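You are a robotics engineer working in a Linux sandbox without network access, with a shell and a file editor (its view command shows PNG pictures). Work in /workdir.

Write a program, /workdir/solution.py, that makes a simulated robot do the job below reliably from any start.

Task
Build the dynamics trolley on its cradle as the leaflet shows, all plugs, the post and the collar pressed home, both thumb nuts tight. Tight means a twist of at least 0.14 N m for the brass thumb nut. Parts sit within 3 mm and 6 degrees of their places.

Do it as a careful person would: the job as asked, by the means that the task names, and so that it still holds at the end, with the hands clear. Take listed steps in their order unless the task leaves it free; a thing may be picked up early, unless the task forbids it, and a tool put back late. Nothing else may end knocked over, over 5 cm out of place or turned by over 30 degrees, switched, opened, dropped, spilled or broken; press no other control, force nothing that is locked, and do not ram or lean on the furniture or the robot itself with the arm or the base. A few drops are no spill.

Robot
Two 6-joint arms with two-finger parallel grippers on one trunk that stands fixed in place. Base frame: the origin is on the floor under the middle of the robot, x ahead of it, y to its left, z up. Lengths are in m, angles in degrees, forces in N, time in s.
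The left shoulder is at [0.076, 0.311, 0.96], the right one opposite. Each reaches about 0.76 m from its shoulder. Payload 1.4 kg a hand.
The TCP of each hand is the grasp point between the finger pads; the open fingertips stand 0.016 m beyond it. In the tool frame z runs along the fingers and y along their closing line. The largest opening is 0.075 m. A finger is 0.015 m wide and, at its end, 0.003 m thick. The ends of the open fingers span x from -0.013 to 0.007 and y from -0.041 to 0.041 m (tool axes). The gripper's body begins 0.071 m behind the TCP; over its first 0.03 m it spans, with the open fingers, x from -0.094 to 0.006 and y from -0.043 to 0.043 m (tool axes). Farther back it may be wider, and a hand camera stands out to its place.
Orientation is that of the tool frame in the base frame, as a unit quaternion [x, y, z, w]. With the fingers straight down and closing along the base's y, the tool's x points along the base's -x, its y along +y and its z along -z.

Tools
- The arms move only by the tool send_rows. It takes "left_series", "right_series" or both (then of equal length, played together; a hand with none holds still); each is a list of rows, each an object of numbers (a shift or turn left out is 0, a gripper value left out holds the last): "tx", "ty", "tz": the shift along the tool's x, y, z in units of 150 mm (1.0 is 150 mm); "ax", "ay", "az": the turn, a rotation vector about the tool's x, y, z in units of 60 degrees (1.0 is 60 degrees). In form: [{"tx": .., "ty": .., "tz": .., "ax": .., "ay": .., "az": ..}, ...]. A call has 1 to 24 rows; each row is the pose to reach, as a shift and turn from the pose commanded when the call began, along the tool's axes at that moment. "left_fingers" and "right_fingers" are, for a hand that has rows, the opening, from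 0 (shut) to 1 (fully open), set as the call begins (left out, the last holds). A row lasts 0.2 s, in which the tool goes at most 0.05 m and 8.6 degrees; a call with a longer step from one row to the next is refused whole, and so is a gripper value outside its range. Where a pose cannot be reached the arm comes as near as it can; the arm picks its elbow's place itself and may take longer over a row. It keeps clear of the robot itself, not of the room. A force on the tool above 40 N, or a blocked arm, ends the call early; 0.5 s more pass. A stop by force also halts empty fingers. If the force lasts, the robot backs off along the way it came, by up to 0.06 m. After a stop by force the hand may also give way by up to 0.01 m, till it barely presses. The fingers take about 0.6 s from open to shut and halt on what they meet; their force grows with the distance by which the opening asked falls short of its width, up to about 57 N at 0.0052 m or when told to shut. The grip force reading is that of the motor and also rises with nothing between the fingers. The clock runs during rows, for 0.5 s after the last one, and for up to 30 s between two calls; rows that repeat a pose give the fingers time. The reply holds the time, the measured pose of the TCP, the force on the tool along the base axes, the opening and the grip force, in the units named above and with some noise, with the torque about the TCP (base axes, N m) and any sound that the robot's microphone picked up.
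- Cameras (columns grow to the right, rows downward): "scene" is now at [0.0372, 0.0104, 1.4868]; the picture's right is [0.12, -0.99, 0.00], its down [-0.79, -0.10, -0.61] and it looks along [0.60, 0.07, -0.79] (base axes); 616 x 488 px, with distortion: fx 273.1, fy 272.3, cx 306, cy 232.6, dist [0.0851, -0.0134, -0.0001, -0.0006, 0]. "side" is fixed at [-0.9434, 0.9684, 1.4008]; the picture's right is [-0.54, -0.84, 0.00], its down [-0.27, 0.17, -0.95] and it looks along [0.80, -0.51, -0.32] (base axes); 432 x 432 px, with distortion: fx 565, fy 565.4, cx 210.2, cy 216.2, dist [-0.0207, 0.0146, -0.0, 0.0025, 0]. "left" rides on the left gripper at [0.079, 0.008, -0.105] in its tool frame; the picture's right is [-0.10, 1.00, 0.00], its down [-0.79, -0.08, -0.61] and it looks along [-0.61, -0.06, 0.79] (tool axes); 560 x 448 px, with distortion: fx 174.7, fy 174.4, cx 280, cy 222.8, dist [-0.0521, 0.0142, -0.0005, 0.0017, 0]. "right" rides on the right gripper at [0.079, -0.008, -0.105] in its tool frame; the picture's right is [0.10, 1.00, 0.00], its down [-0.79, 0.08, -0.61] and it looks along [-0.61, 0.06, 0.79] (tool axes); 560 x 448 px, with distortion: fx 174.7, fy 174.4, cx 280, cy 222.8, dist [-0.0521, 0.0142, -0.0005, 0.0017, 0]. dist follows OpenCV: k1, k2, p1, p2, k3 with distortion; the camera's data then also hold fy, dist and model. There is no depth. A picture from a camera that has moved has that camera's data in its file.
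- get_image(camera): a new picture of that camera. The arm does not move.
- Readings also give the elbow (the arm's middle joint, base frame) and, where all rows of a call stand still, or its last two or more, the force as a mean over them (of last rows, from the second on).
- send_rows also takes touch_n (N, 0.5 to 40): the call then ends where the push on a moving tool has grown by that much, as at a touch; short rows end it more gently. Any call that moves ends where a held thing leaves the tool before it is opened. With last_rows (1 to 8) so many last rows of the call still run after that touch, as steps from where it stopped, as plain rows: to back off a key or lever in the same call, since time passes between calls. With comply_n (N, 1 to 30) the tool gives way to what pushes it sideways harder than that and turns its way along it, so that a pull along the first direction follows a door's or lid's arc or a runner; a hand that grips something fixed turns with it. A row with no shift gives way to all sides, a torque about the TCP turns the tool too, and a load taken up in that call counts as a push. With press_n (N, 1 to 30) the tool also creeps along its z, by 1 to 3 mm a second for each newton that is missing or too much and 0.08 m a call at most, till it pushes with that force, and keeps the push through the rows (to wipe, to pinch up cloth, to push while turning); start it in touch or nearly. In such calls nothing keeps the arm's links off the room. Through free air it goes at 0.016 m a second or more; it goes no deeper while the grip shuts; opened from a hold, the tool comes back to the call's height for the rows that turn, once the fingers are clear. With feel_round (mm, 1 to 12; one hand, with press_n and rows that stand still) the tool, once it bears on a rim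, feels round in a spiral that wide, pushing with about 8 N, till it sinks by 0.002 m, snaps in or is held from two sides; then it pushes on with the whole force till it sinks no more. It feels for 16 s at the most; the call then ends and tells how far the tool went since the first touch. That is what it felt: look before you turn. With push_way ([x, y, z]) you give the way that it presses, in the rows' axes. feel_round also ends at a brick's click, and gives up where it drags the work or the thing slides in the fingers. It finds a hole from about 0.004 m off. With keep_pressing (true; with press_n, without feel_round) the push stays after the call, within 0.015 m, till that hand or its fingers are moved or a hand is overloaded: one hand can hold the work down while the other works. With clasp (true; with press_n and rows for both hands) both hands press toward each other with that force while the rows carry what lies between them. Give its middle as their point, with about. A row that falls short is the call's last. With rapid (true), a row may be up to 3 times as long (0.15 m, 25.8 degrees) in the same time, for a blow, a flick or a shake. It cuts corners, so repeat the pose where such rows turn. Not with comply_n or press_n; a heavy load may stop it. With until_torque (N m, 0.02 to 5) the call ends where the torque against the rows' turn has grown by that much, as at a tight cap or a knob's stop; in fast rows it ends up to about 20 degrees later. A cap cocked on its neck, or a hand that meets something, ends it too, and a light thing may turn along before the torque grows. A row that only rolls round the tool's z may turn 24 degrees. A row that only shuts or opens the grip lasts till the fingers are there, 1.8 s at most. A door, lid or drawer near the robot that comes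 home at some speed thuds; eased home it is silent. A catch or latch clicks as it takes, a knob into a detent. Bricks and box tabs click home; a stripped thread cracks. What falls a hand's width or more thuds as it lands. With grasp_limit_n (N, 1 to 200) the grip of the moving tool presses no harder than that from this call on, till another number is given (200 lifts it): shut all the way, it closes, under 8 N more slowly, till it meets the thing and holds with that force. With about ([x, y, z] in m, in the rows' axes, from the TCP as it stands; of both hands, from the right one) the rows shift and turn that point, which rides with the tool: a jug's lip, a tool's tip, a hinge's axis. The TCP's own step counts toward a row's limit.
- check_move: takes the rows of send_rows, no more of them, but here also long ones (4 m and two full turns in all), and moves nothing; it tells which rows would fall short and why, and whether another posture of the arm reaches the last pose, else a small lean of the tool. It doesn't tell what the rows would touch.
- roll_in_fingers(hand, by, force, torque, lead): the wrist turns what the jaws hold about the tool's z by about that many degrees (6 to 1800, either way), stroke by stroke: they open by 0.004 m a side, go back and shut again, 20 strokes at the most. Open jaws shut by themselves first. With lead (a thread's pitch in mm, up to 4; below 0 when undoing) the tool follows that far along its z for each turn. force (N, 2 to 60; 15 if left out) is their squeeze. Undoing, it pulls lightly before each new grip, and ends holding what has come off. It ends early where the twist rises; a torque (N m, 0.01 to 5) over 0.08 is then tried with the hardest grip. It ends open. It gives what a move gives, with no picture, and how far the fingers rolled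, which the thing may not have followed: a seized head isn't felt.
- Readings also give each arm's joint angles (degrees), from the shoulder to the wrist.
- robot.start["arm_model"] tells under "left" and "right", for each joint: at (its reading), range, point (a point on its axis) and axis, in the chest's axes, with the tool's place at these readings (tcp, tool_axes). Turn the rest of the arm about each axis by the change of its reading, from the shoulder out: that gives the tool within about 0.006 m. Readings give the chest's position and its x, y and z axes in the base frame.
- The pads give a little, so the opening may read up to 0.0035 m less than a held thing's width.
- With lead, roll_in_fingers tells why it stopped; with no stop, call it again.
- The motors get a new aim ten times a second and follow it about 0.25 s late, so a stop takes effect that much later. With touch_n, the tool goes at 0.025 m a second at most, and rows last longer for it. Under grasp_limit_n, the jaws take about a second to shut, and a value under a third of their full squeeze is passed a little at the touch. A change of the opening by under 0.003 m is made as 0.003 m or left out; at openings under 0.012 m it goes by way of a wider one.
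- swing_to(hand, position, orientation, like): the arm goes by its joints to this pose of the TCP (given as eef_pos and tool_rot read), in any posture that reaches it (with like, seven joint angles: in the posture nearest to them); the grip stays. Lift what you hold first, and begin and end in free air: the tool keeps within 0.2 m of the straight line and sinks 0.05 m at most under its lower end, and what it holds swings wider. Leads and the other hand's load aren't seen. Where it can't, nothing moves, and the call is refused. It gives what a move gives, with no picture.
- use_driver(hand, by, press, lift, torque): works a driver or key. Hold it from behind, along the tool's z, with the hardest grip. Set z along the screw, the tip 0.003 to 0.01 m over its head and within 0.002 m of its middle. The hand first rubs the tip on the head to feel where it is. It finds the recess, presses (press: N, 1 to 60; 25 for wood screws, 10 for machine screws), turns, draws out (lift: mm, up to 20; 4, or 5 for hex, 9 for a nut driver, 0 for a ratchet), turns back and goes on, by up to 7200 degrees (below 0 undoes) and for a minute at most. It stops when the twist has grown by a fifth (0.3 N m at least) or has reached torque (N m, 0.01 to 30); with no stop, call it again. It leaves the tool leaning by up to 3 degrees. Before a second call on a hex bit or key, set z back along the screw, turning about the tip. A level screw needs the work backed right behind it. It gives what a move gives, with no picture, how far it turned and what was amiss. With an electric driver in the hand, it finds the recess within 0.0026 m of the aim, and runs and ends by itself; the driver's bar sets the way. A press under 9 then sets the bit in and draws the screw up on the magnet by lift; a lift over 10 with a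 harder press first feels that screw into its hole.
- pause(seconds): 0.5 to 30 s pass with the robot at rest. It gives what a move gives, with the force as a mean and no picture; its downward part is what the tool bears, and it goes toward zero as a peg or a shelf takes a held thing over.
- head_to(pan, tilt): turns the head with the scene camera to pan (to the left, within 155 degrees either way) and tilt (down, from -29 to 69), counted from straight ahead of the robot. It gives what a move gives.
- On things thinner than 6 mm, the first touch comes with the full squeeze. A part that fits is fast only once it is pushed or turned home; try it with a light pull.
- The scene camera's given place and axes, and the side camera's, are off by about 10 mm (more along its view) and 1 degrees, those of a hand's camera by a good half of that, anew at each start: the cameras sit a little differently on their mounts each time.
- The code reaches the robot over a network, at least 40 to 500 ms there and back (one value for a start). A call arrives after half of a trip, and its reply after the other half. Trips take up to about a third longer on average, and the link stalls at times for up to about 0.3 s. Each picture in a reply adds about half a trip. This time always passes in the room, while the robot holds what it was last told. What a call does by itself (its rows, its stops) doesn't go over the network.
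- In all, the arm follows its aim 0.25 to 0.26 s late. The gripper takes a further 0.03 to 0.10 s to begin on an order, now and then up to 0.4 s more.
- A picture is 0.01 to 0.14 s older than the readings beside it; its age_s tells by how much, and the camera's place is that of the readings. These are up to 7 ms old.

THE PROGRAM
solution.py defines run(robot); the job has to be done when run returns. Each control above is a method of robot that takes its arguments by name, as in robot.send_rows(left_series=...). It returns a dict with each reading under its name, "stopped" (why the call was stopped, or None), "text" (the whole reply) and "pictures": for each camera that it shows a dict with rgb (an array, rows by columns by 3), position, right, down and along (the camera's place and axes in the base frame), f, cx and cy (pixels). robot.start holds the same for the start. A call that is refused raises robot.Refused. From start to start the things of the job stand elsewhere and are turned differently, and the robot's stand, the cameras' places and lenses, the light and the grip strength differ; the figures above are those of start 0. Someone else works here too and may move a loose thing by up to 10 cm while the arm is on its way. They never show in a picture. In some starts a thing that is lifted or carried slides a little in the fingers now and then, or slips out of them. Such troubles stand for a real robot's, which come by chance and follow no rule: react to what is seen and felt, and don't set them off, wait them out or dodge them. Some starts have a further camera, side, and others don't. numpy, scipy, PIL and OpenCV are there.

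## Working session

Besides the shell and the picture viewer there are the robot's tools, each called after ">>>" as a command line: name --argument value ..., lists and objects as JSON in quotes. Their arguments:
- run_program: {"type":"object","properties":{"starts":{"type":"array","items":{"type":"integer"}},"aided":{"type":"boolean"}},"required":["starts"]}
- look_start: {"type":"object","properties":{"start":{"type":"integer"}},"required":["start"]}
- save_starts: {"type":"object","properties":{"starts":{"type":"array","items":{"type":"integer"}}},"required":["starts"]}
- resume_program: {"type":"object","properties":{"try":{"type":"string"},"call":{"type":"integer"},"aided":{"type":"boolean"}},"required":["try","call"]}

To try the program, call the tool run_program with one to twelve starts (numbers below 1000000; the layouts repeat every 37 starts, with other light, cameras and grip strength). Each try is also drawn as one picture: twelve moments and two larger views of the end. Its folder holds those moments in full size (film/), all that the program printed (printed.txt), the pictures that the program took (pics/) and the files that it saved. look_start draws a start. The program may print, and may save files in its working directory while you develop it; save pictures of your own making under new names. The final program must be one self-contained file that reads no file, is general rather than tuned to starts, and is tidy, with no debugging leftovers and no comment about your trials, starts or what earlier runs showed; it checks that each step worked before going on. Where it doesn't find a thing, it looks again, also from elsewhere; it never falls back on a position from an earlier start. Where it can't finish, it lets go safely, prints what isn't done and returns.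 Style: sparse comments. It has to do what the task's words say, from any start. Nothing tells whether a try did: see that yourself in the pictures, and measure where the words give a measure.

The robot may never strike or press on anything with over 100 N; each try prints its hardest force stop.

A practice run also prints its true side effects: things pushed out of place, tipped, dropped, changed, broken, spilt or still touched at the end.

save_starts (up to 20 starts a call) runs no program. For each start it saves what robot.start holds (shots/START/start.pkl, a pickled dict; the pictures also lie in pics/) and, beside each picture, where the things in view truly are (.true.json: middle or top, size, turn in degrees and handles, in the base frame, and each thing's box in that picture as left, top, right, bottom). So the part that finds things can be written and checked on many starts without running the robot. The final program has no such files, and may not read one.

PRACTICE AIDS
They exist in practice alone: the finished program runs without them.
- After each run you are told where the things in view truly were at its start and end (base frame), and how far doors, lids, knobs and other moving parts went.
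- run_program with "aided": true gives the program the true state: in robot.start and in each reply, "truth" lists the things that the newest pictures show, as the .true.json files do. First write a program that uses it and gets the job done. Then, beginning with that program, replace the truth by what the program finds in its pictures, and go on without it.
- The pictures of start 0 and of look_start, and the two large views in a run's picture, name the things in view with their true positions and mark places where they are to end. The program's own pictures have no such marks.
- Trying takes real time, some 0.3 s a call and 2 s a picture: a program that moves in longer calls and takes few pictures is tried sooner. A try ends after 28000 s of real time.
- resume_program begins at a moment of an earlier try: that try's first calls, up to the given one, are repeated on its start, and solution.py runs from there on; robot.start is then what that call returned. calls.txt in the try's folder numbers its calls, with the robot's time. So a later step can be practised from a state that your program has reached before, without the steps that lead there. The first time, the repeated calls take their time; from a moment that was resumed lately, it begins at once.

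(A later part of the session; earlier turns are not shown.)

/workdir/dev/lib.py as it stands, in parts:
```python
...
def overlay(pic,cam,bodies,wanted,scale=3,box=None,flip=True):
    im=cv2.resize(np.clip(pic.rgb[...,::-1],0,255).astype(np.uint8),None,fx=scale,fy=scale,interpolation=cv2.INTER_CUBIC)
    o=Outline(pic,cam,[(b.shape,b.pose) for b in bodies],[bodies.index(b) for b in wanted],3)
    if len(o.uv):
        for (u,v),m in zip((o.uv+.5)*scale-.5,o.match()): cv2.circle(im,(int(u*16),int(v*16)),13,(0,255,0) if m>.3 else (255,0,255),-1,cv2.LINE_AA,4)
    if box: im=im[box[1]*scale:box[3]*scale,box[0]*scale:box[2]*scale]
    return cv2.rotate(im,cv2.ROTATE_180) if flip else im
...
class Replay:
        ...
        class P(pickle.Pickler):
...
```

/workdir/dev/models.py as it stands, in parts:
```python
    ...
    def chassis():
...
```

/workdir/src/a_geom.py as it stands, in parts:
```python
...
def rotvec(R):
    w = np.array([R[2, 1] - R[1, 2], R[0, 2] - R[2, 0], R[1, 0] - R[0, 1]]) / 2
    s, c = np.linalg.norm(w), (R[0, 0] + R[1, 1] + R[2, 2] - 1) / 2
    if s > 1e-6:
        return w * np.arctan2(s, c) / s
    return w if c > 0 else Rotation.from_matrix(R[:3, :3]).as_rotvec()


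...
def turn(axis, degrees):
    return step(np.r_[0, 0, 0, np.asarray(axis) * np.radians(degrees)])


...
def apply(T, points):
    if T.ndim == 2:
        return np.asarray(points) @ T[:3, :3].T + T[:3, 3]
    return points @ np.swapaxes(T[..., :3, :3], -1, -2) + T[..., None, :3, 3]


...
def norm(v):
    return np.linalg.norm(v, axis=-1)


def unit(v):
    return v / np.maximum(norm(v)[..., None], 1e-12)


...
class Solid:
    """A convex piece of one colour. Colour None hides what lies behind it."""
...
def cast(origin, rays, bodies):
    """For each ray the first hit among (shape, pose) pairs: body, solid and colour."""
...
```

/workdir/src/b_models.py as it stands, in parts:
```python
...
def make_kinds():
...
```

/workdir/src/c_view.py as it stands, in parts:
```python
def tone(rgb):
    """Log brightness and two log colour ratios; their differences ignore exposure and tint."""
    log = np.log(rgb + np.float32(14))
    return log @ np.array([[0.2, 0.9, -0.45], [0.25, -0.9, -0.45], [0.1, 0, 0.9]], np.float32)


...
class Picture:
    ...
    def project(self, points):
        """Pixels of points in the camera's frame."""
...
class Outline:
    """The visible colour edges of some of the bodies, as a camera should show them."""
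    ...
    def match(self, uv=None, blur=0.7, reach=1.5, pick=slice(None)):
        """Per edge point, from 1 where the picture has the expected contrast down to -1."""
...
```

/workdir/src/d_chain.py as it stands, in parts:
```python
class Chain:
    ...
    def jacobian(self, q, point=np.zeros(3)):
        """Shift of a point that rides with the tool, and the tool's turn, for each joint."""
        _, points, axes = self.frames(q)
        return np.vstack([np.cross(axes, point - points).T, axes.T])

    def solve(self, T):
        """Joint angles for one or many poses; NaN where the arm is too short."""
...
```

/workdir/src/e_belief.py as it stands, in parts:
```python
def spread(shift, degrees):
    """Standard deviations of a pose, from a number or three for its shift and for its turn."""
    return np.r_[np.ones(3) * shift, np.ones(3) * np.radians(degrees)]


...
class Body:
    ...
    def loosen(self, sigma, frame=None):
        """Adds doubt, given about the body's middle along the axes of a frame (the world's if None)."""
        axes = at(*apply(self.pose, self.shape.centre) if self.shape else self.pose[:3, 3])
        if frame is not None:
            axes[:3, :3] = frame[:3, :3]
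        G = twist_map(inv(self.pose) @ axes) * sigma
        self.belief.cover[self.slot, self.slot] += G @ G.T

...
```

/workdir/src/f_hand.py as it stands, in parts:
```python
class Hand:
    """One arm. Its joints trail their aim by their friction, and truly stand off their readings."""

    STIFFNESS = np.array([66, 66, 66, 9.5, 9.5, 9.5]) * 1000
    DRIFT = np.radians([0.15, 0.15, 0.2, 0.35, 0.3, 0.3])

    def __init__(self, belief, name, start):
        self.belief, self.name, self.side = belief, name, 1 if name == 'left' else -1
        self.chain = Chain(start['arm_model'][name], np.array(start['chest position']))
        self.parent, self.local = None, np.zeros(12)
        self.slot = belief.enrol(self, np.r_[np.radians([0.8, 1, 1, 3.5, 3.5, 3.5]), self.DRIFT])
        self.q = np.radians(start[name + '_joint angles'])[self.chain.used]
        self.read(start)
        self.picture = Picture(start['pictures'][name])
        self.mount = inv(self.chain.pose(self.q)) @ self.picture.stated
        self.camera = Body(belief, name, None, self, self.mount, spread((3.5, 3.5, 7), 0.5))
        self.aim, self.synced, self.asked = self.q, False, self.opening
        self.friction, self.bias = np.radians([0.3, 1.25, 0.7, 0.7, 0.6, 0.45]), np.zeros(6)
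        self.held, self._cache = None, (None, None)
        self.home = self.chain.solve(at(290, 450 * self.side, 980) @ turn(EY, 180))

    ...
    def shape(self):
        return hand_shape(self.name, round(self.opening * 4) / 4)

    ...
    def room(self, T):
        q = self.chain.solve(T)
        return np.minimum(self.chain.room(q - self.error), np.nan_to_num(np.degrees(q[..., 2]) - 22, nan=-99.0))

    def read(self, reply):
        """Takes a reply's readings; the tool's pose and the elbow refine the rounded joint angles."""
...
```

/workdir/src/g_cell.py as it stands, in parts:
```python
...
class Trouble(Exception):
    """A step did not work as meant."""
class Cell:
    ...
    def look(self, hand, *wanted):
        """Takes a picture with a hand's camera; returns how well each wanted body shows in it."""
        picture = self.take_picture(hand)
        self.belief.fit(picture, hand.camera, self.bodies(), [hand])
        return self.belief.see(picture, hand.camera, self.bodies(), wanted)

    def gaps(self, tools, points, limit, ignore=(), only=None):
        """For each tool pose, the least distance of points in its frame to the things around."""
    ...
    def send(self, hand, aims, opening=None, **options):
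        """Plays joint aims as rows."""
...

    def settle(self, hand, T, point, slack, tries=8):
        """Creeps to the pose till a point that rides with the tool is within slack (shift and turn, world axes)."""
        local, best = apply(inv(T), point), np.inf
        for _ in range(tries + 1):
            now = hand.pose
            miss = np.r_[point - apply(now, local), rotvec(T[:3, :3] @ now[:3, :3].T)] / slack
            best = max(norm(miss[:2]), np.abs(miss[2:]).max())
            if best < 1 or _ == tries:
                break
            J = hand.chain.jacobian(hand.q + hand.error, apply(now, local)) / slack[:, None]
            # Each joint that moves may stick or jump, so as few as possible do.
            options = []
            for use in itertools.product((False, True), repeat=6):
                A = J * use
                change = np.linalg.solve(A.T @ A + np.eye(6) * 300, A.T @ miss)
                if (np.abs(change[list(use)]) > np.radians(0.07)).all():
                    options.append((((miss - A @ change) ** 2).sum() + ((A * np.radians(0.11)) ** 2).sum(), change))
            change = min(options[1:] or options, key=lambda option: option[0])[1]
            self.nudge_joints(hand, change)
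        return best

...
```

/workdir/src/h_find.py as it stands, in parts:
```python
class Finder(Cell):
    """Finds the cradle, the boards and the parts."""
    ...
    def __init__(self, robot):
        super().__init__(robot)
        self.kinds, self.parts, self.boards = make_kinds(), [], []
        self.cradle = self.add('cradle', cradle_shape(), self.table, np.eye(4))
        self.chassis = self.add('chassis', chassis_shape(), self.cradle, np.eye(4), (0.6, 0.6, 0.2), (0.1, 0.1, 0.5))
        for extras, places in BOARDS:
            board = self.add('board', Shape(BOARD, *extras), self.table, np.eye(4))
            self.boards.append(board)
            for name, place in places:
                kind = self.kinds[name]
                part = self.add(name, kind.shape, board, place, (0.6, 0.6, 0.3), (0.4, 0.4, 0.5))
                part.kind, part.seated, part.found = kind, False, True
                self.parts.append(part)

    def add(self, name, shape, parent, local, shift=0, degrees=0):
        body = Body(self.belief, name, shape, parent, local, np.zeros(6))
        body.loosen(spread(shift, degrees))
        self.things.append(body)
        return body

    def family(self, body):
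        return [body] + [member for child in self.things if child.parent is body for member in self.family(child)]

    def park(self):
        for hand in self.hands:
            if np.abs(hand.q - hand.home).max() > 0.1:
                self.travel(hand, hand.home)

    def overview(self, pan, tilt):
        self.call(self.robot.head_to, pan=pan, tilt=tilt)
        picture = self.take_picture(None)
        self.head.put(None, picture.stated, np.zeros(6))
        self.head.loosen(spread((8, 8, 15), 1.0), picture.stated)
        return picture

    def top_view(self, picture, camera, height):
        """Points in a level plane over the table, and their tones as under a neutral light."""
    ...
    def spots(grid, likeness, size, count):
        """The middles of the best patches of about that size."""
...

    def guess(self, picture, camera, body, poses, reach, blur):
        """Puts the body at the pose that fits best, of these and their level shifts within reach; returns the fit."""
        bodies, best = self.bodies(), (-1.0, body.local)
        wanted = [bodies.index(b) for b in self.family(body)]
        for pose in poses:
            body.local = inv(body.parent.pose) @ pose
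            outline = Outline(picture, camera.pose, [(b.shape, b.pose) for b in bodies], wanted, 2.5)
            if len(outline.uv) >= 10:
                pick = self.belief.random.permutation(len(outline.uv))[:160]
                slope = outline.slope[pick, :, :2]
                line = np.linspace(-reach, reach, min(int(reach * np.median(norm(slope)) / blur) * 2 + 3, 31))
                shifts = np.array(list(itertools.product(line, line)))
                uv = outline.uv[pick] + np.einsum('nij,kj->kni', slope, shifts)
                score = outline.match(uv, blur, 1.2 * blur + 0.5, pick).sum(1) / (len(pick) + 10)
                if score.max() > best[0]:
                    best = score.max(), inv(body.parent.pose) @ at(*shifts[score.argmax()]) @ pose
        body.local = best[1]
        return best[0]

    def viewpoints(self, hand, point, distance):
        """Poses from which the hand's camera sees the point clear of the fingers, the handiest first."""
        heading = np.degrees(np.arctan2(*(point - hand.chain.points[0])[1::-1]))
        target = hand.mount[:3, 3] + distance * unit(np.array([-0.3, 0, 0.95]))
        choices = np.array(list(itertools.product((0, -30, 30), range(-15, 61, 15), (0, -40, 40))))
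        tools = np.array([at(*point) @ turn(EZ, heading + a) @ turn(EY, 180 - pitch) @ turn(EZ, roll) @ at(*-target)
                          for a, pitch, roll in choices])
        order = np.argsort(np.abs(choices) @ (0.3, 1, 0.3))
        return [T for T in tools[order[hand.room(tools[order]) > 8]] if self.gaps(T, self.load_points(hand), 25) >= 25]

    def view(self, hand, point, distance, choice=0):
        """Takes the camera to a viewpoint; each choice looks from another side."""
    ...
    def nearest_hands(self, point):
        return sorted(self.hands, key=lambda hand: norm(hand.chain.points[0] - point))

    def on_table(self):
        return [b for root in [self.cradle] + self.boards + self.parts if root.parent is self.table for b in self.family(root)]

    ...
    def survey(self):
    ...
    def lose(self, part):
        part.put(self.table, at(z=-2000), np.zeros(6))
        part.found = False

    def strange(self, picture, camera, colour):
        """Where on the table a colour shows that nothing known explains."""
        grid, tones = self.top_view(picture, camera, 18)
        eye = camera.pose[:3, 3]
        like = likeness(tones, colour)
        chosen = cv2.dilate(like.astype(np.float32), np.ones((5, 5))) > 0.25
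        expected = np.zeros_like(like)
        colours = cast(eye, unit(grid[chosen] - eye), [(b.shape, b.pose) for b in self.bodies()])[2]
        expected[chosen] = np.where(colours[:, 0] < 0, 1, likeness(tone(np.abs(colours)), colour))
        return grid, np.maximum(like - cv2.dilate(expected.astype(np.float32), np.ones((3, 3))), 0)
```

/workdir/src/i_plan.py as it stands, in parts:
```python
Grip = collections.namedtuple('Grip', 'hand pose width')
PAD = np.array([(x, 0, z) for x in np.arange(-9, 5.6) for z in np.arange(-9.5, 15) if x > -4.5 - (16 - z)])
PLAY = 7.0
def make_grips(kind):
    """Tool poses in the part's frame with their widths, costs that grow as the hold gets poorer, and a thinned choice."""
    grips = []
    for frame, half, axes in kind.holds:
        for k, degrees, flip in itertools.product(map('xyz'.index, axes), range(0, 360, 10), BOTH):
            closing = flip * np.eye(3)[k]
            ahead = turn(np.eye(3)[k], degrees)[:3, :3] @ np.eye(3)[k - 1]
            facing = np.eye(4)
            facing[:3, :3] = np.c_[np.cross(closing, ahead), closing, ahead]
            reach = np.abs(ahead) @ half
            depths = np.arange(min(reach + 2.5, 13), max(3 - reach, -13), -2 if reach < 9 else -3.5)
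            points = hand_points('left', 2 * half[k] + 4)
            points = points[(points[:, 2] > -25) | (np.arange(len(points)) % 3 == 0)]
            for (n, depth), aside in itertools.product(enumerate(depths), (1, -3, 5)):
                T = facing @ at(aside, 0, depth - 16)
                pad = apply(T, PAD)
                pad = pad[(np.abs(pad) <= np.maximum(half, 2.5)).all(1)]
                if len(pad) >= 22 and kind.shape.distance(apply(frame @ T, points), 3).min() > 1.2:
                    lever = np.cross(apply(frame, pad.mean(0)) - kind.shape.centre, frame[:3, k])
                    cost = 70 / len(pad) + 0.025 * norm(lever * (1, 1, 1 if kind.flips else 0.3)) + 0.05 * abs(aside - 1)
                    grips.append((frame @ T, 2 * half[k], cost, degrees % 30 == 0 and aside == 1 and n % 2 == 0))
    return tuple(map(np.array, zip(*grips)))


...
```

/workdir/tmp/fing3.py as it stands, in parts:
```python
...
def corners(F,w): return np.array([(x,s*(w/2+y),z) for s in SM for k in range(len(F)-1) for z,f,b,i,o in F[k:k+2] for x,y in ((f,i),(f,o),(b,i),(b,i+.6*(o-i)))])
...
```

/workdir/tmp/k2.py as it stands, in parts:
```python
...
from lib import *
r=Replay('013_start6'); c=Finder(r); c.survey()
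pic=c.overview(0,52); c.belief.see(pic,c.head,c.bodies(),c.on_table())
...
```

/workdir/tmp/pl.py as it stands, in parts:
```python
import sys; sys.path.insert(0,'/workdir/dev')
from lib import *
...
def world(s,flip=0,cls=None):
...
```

```bash
cd /workdir; python3 - <<'E'
p='/workdir/src/i_plan.py'; s=open(p).read()
s=s.replace("PAD = np.array([(x, 0, z) for x in np.arange(-9, 5.6) for z in np.arange(-9.5, 15) if x > -4.5 - (16 - z)])",
"PAD = np.array([(x, 0, z) for x in np.arange(-9.7, 5.6) for z in np.arange(-9.5, 16) if x > -4.5 - (16 - z)])")
s=s.replace("len(pad) >= 22","len(pad) >= 19")
open(p,'w').write(s)

p='/workdir/src/g_cell.py'; s=open(p).read()
s=s[:s.index('    def settle(self')]
s+='''    def settle(self, hand, T, point, slack, tries=7):
        """Creeps to the pose till a point that rides with the tool is within slack; returns the miss in slacks.

        Its miss is counted after the shoulder alone has brought it to the right height."""
        local = apply(inv(T), point)
        for left in range(tries, -1, -1):
            now = hand.pose
            J = hand.chain.jacobian(hand.q + hand.error, apply(now, local))
            weights = np.eye(6)
            weights[:2, 2] = -J[:2, 1] / J[2, 1]
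            weights /= slack[:, None]
            miss = weights @ np.r_[point - apply(now, local), rotvec(T[:3, :3] @ now[:3, :3].T)]
            size = max(norm(miss[:2]), np.abs(miss[2:]).max())
            if size < 1 or not left:
                return size
            # Each joint that moves may stick or jump, so as few as possible do.
            options = []
            for use in itertools.product((False, True), repeat=6):
                A = weights @ J * use
                change = np.linalg.solve(A.T @ A + np.eye(6) * 300, A.T @ miss)
                if any(use):
                    scatter = np.hypot(hand.SCATTER, 0.25 * change)
                    options.append((((miss - A @ change) ** 2).sum() + ((A * scatter) ** 2).sum(), change))
            self.jog(hand, min(options, key=lambda option: option[0])[1])

    def jog(self, hand, change):
        """Moves joints by a little. Small steps are made as short pulses, which do not overshoot."""
        way, size, before = np.sign(change), np.abs(change), hand.q
        rest = hand.q + hand.bias
        pulsed = (size < np.radians(0.45)) & (np.arange(6) > 0)
        first = rest + way * np.where(pulsed, hand.stiction + 1.6 * size, hand.friction + size)
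        then = np.where(pulsed, rest + change, first)
        self.send(hand, [np.where(way != 0, aim, hand.aim) for aim in (first, then)])
        short = np.clip(size - (hand.q - before) * way, -0.004, 0.004) * np.abs(way)
        hand.stiction = np.clip(hand.stiction + 0.8 * short * pulsed, 0.8 * hand.friction, 2.2 * hand.friction)

    def push(self, hand, force, torque=np.zeros(3), point=None, rows=2, **options):
        """Leans on what the hand touches, with a force at a point."""
        J = hand.chain.jacobian(hand.q + hand.error, hand.pose[:3, 3] if point is None else point)
        load = J.T @ np.r_[force, torque] / hand.STIFFNESS
        goal = hand.q + hand.bias + load + np.clip(load, -hand.friction, hand.friction)
        count = int(np.degrees(np.abs(goal - hand.aim).max()) / 4) + 1
        return self.send(hand, list(np.linspace(hand.aim, goal, count + 1)[1:]) + [goal] * (rows - 1), **options)

    def fingers(self, hand, opening, limit=None):
        options = {} if limit is None else {'grasp_limit_n': limit}
        self.send(hand, [hand.aim] * 2, opening, **options)
'''
s=s.replace('''        self.belief.fit(picture, hand.camera, self.bodies(), [hand])
''','''        if not hand.held and hand.opening > 20:
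            self.belief.fit(picture, hand.camera, self.bodies(), [hand])
''')
open(p,'w').write(s)

p='/workdir/src/f_hand.py'; s=open(p).read()
s=s.replace("    DRIFT = np.radians([0.15, 0.15, 0.2, 0.35, 0.3, 0.3])\n","    DRIFT = np.radians([0.15, 0.15, 0.2, 0.35, 0.3, 0.3])\n    SCATTER = np.radians([0.07, 0.08, 0.09, 0.07, 0.06, 0.06])\n")
s=s.replace("        self.held, self._cache","        self.stiction = np.radians([0.3, 1.6, 0.95, 0.85, 0.7, 0.65])\n        self.held, self._cache")
open(p,'w').write(s)

p='/workdir/src/h_find.py'; s=open(p).read()
a=s.index('    def guess('); b=s.index('    def viewpoints')
s=s[:a]+'''    def guess(self, picture, camera, body, poses, reach, blur):
        """Tries the body at each pose with level shifts within reach; returns the best scores and shifted poses."""
        bodies, scores, shifted = self.bodies(), np.zeros(len(poses)), list(poses)
        wanted = [bodies.index(b) for b in self.family(body)]
        for n, pose in enumerate(poses):
            body.local = inv(body.parent.pose) @ pose
            outline = Outline(picture, camera.pose, [(b.shape, b.pose) for b in bodies], wanted, 2.0)
            if len(outline.uv) >= 10:
                pick = self.belief.random.permutation(len(outline.uv))[:160]
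                slope = outline.slope[pick, :, :2]
                line = np.linspace(-reach, reach, min(int(reach * np.median(norm(slope)) / blur) * 2 + 3, 31))
                shifts = np.array(list(itertools.product(line, line)))
                uv = outline.uv[pick] + np.einsum('nij,kj->kni', slope, shifts)
                score = (outline.match(uv, blur, 1.2 * blur + 0.5, pick) - 0.15).sum(1) / np.sqrt(len(pick))
                scores[n], shifted[n] = score.max(), at(*shifts[score.argmax()]) @ pose
        body.local = inv(body.parent.pose) @ shifted[scores.argmax()]
        return scores, shifted

'''+s[b:]
s=s.replace("itertools.product((0, -30, 30), range(-15, 61, 15), (0, -40, 40))","itertools.product(range(-50, 51, 25), range(-15, 76, 15), (0, -40, 40))")
s=s[:s.index('    def strange(')]
s+='''    def strange(self, picture, camera, colour):
        """Where on the table a small patch of a colour shows that nothing known explains."""
        grid, tones = self.top_view(picture, camera, 18)
        eye = camera.pose[:3, 3]
        colours = cast(eye, unit(grid - eye).reshape(-1, 3), [(b.shape, b.pose) for b in self.bodies()])[2].reshape(grid.shape)
        known = tone(cv2.GaussianBlur(np.abs(colours).astype(np.float32), (0, 0), 1))
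        way = tone(np.array(colour)) - known
        share = np.clip(((tones - known) * way).sum(-1) / ((way ** 2).sum(-1) + 0.03), 0, 1.3)
        like = np.minimum(share, 1) * np.exp(-0.5 * (norm(tones - known - share[..., None] * way) / 0.2) ** 2)
        like = (like * (colours[..., 0] >= 0)).astype(np.float32)
        return grid, np.maximum(like - cv2.medianBlur((like * 255).astype(np.uint8), 25) / 255, 0)

    def inspect(self, part, spot):
        """Looks at a spot from two sides to see if and how the part lies there."""
        hand = self.nearest_hands(spot)[0]
        heights = spot[2] + 60 - np.arange(0, 80.0)
        column = np.c_[np.tile(spot[:2], (80, 1)), heights][:, None]
        floor = heights[np.argmax(self.gaps(np.eye(4), column, 1, only=[self.table, self.cradle] + self.boards) < 0.5)]
        poses = [at(*spot[:2], floor) @ turn(EZ, yaw) @ rest for rest in resting_poses(part.kind) for yaw in range(0, 360, 10)]
        total = 0
        for choice in range(2):
            self.lose(part)
            if not self.view(hand, np.r_[spot[:2], floor + 10], 170, choice):
                return False
            self.look(hand, *self.on_table())
            scores, poses = self.guess(hand.picture, hand.camera, part, poses, 5 if choice else 22, 1.0 if choice else 1.6)
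            order = np.argsort(-(total + scores))[:40]
            total, poses = (total + scores)[order], [poses[k] for k in order]
        part.put(self.table, inv(self.table.pose) @ poses[0], spread((2, 2, 0.6), (1.5, 1.5, 5)))
        part.found = self.belief.see(hand.picture, hand.camera, self.bodies(), [part]).get(part, 0) > 0.45
        if not part.found:
            self.lose(part)
        return part.found

    def search(self, part):
        self.lose(part)
        tried = []
        for pan, tilt in self.HEAD_POSES:
            self.park()
            picture = self.overview(pan, tilt)
            self.belief.see(picture, self.head, self.bodies(), self.on_table())
            for spot in self.spots(*self.strange(picture, self.head, part.kind.colour), 30, 3):
                if all(norm(spot - other) > 15 for other in tried):
                    tried.append(spot)
                    if self.inspect(part, spot):
                        return
        raise Trouble(f'the {part.name} was not found')


def resting_poses(kind):
    """The ways in which a part can lie on a level surface, with its middle over the origin."""
    hard = [s for s in kind.shape.solids if s.hard]
    middle = np.average([s.corners.mean(0) for s in hard], 0, [s.hull.volume for s in hard])
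    planes = Solid(np.vstack([s.corners for s in hard]), None).planes
    heights = -(planes[:, :3] @ middle + planes[:, 3])
    poses, downs = [], []
    for k in np.argsort(heights):
        down = planes[k, :3]
        stable = (planes[:, :3] @ (middle + heights[k] * down) + planes[:, 3]).max() < 0.01
        if stable and all((kind.same[:, :3, :3] @ other @ down).max() < 0.97 for other in downs):
            downs.append(down)
            T = np.eye(4)
            side = unit(np.cross(down, (0.36, 0.48, 0.8)))
            T[:3, :3] = side, np.cross(side, down), -down
            poses.append(at(z=heights[k]) @ T @ at(*-middle))
    return poses
'''
s=s.replace("if root.parent is self.table for b","if root.parent is self.table and root.found for b")
s=s.replace("        body.loosen(spread(shift, degrees))\n","        body.loosen(spread(shift, degrees))\n        body.found = True\n").replace("part.kind, part.seated, part.found = kind, False, True","part.kind, part.seated = kind, False")
open(p,'w').write(s)
E
cat > tmp/k1.py <<'E'
import sys; sys.path.insert(0,'/workdir/dev')
from lib import *
for n,k in make_kinds().items(): print(n,[(-T[2,:3].round(2)).tolist() for T in resting_poses(k)], [round(np.linalg.det(T)) for T in resting_poses(k)])
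ims=[]
for run,i in (('0',0),('0',1),('6',0)):
    total=0; poses=None
    for k in range(2):
        c=load(f'runs/013_start{run}/close{i}{k}.pkl'); h=c.nearest_hands(c.spot)[0]; pic=h.picture; part=[p for p in c.parts if not p.found][0]
        t=time.time()
        if poses is None: poses=[at(*c.spot[:2],740)@turn(EZ,y)@r for r in resting_poses(part.kind) for y in range(0,360,10)]
        sc,poses=c.guess(pic,h.camera,part,poses,5 if k else 22,1 if k else 1.6)
        o=np.argsort(-(total+sc))[:40]; total,poses=(total+sc)[o],[poses[j] for j in o]
        print(time.time()-t,total[:6],[P[:3,2].round(1).tolist() for P in poses[:6]])
        part.put(c.table,inv(c.table.pose)@poses[0],spread((2,2,.6),(1.5,1.5,5)))
        print(c.belief.see(pic,h.camera,c.bodies(),[part]).values())
        u,v=pic.project(apply(inv(h.camera.pose),c.spot)).astype(int)
        ims.append(overlay(pic,h.camera.pose,c.bodies(),c.things,scale=4,box=(u-55,v-45,u+55,v+45)))
r=Replay('013_start6'); c=Finder(r); c.survey()
pic=c.overview(0,52); c.belief.see(pic,c.head,c.bodies(),c.on_table()); t=time.time()
g,l=c.strange(pic,c.head,YELLOW); print(time.time()-t,list(c.spots(g,l,30,5)))
ims.append(cv2.resize(cv2.cvtColor((l[::-1,::-1]*255).astype(np.uint8),cv2.COLOR_GRAY2BGR),(440,360)))
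grid(ims,4)
E
python3 tmp/k1.py; python3 tmp/pl.py 0 2 14 | sed 's/.*buff/buff/'
```

```text
wheel set [[-0.29, 0.96, -0.0], [-0.0, -0.0, -1.0]] [1, 1]
ballast [[-0.0, -0.0, 1.0], [-0.0, -0.0, -1.0], [-0.0, -1.0, -0.0], [-1.0, -0.0, -0.0]] [1, 1, 1, 1]
keeper [[-0.0, -0.0, 1.0], [-0.0, -1.0, -0.0], [-0.0, -0.78, -0.62], [-0.0, -0.0, -1.0], [1.0, -0.0, -0.0], [-0.83, -0.0, -0.55]] [1, 1, 1, 1, 1, 1]
tow eye [[-0.0, -0.0, 1.0], [1.0, -0.0, -0.0], [-0.64, -0.0, -0.77], [-0.0, -1.0, -0.0], [-0.0, 1.0, -0.0], [-0.68, 0.73, -0.0], [-0.68, -0.73, -0.0], [-0.0, -0.86, -0.51], [-0.0, 0.86, -0.51], [-0.0, -0.0, -1.0]] [1, 1, 1, 1, 1, 1, 1, 1, 1, 1]
buffer [[-0.0, -0.0, 1.0], [-1.0, -0.0, -0.0], [-0.78, -0.0, -0.62], [-0.0, 1.0, -0.0], [-0.0, -1.0, -0.0], [0.39, -0.0, -0.92], [0.39, 0.92, -0.0], [0.39, -0.92, -0.0], [0.44, 0.56, -0.7], [0.44, -0.56, -0.7], [-0.0, -0.86, -0.51], [-0.0, 0.86, -0.51], [1.0, -0.0, -0.0]] [1, 1, 1, 1, 1, 1, 1, 1, 1, 1, 1, 1, 1]
deck [[-0.0, -0.0, -1.0], [-0.0, -0.0, 1.0], [-0.0, 1.0, -0.0], [-0.0, -1.0, -0.0], [-1.0, -0.0, -0.0], [1.0, -0.0, -0.0]] [1, 1, 1, 1, 1, 1]
nut [[-0.0, -0.0, 1.0], [-0.0, -0.0, -1.0], [-0.29, 0.96, -0.0]] [1, 1, 1]
post [[-0.89, 0.45, -0.0], [-0.0, -0.0, 1.0], [-0.0, -0.0, -1.0]] [1, 1, 1]
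brass mass [[-0.0, -0.0, 1.0], [-0.0, -0.0, -1.0], [-1.0, -0.1, -0.0]] [1, 1, 1]
red mass [[-0.0, -0.0, 1.0], [-0.0, -0.0, -1.0], [-0.1, -1.0, -0.0]] [1, 1, 1]
clip [[-0.0, 0.92, 0.38], [-0.0, 1.0, -0.0], [0.92, -0.0, -0.4], [1.0, -0.0, -0.0], [0.79, -0.61, -0.0], [0.79, 0.61, -0.0], [-0.0, -0.0, 1.0], [-0.0, -0.0, -1.0]] [1, 1, 1, 1, 1, 1, 1, 1]
collar [[-0.0, -0.0, 1.0], [-0.0, -0.0, -1.0], [-1.0, -0.1, -0.0]] [1, 1, 1]
card [[-0.0, -1.0, -0.0], [-0.0, -0.0, -1.0], [-0.0, -0.0, 1.0], [-1.0, -0.0, -0.0]] [1, 1, 1, 1]
1.0143086910247803 [4.87 4.79 4.74 4.45 4.35 4.28] [[-0.8, -0.0, 0.6], [-0.8, -0.2, 0.6], [-1.0, -0.1, 0.0], [-1.0, -0.3, 0.0], [0.0, 0.0, 1.0], [0.0, 0.0, 1.0]]
dict_values([np.float32(0.61026096)])
0.0852046012878418 [8.91 8.76 8.61 8.51 8.36 7.79] [[-1.0, -0.1, 0.0], [-0.8, -0.0, 0.6], [-0.8, -0.2, 0.6], [1.0, 0.1, 0.0], [-1.0, -0.3, 0.0], [0.0, 0.0, 1.0]]
dict_values([np.float32(0.6504918)])
1.1112124919891357 [6.43 5.23 4.72 3.92 3.84 3.79] [[0.1, -1.0, 0.0], [0.3, -1.0, 0.0], [-0.1, -1.0, 0.0], [0.0, 0.0, 1.0], [0.0, 0.0, 1.0], [-0.0, -1.0, 0.0]]
dict_values([np.float32(0.73803335)])
0.09587359428405762 [11.75  9.35  8.53  6.67  6.2   6.16] [[0.1, -1.0, 0.0], [0.3, -1.0, 0.0], [-0.1, -1.0, 0.0], [-0.1, 1.0, 0.0], [0.0, -0.8, 0.6], [0.0, 0.0, 1.0]]
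dict_values([np.float32(0.7356792)])
1.1406421661376953 [5.24 5.15 3.51 3.38 3.25 3.12] [[-0.6, 0.8, 0.0], [-0.4, 0.9, 0.0], [0.6, -0.8, 0.0], [0.4, -0.9, 0.0], [-0.4, 0.7, 0.6], [-0.7, 0.7, 0.0]]
dict_values([np.float32(0.7444767)])
0.10369300842285156 [9.83 9.45 6.74 6.09 5.95 5.91] [[-0.6, 0.8, 0.0], [-0.4, 0.9, 0.0], [-0.4, 0.7, 0.6], [-0.3, 0.7, 0.6], [-0.5, 0.6, 0.6], [0.6, -0.8, 0.0]]
dict_values([np.float32(0.642542)])
0.07805061340332031 [array([551., 229., 758.]), array([401., 511., 758.]), array([377., 493., 758.]), array([ 488., -347.,  758.]), array([521., 223., 758.])]
buff:30Rx30/4 deck:NONE/inf nut:30L30/3 nut:40R40/4 post:40R40/3 bras:40L40/4 bras:40R40/4 red :40R40/3 clip:40RyLy40/9 coll:40R40/5 card:60Rx60/5 18
buff:30Rx30/4 deck:NONE/inf nut:40L40/4 nut:40R40/4 post:40R40/3 bras:40R40/4 bras:40R40/4 red :40R40/3 clip:20RxLy60/11 coll:40R40/5 card:60Rx60/5 9
```

View /workdir/tmp/a.png

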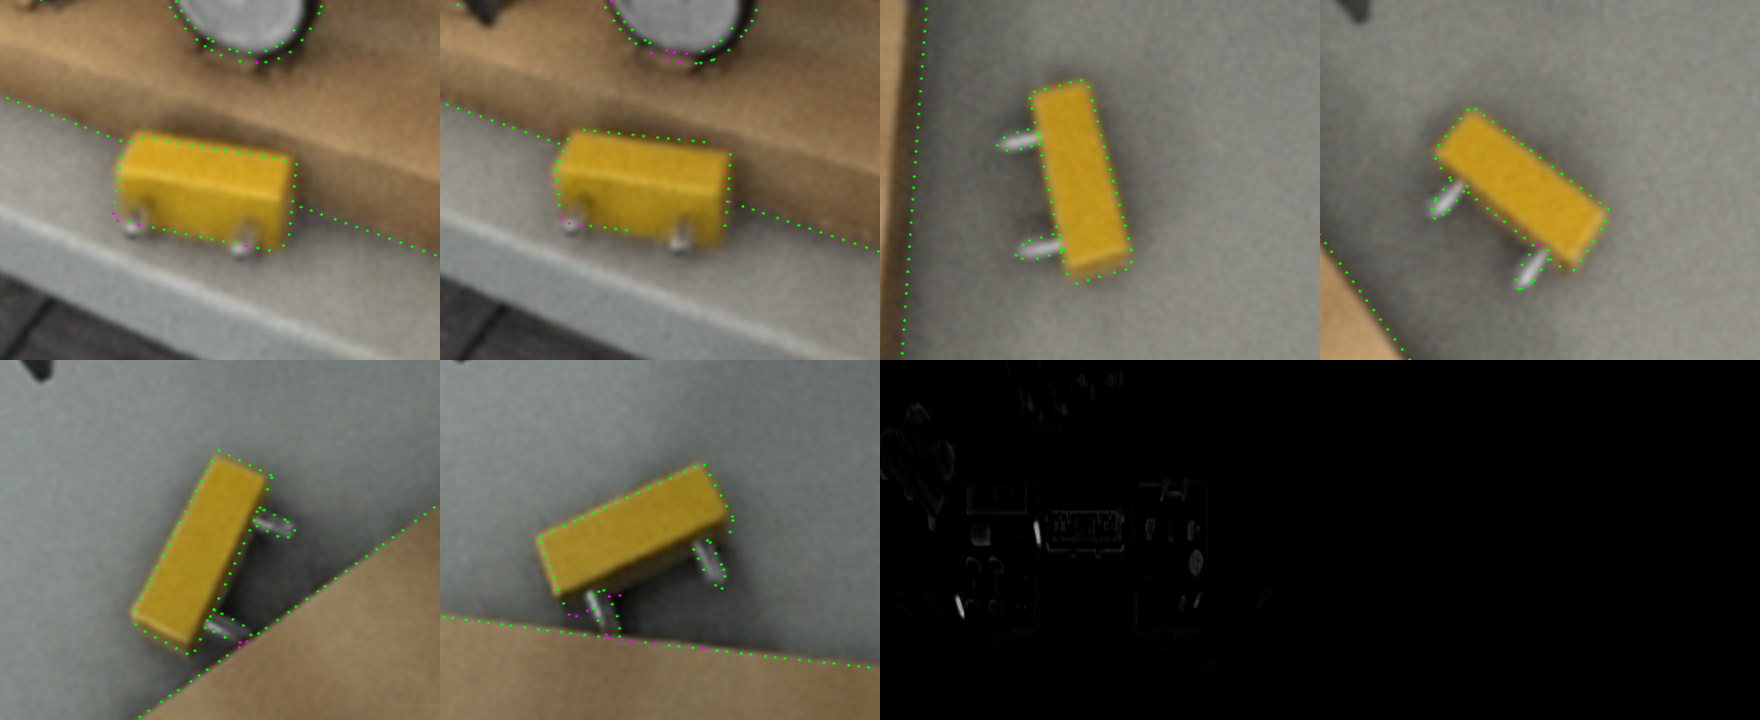

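```bash
cd /workdir; cat > tmp/d1.py <<'E'
import sys; sys.path.insert(0,'/workdir/tmp')
from pl import *
c=world(2); part=[p for p in c.parts if p.name=='deck'][0]; P,W,C,_=make_grips(part.kind)
lean=np.degrees(np.arccos(-P[:,2,2])); m=W<30
print(sorted(set(lean[m].round().tolist()))); print([(l,C[m&(lean.round()==l)].min().round(2)) for l in sorted(set(lean[m].round().tolist()))])
h=c.hands[0]
for T in (part.pose,c.chassis.pose@at(z=65)):
    r=h.room(T@P); print(T[:3,3],[(l,r[m&(lean.round()==l)].max().round()) for l in sorted(set(lean[m].round().tolist()))])
E
python3 tmp/d1.py
```

```text
[0.0, 10.0, 20.0, 30.0, 40.0, 50.0]
[(0.0, np.float64(2.43)), (10.0, np.float64(3.0)), (20.0, np.float64(3.11)), (30.0, np.float64(3.35)), (40.0, np.float64(2.63)), (50.0, np.float64(3.65))]
[693.77 375.68 772.  ] [(0.0, np.float64(-99.0)), (10.0, np.float64(-99.0)), (20.0, np.float64(-34.0)), (30.0, np.float64(-18.0)), (40.0, np.float64(-7.0)), (50.0, np.float64(-39.0))]
[588.6   49.87 805.  ] [(0.0, np.float64(-99.0)), (10.0, np.float64(-17.0)), (20.0, np.float64(1.0)), (30.0, np.float64(30.0)), (40.0, np.float64(1.0)), (50.0, np.float64(-21.0))]
```

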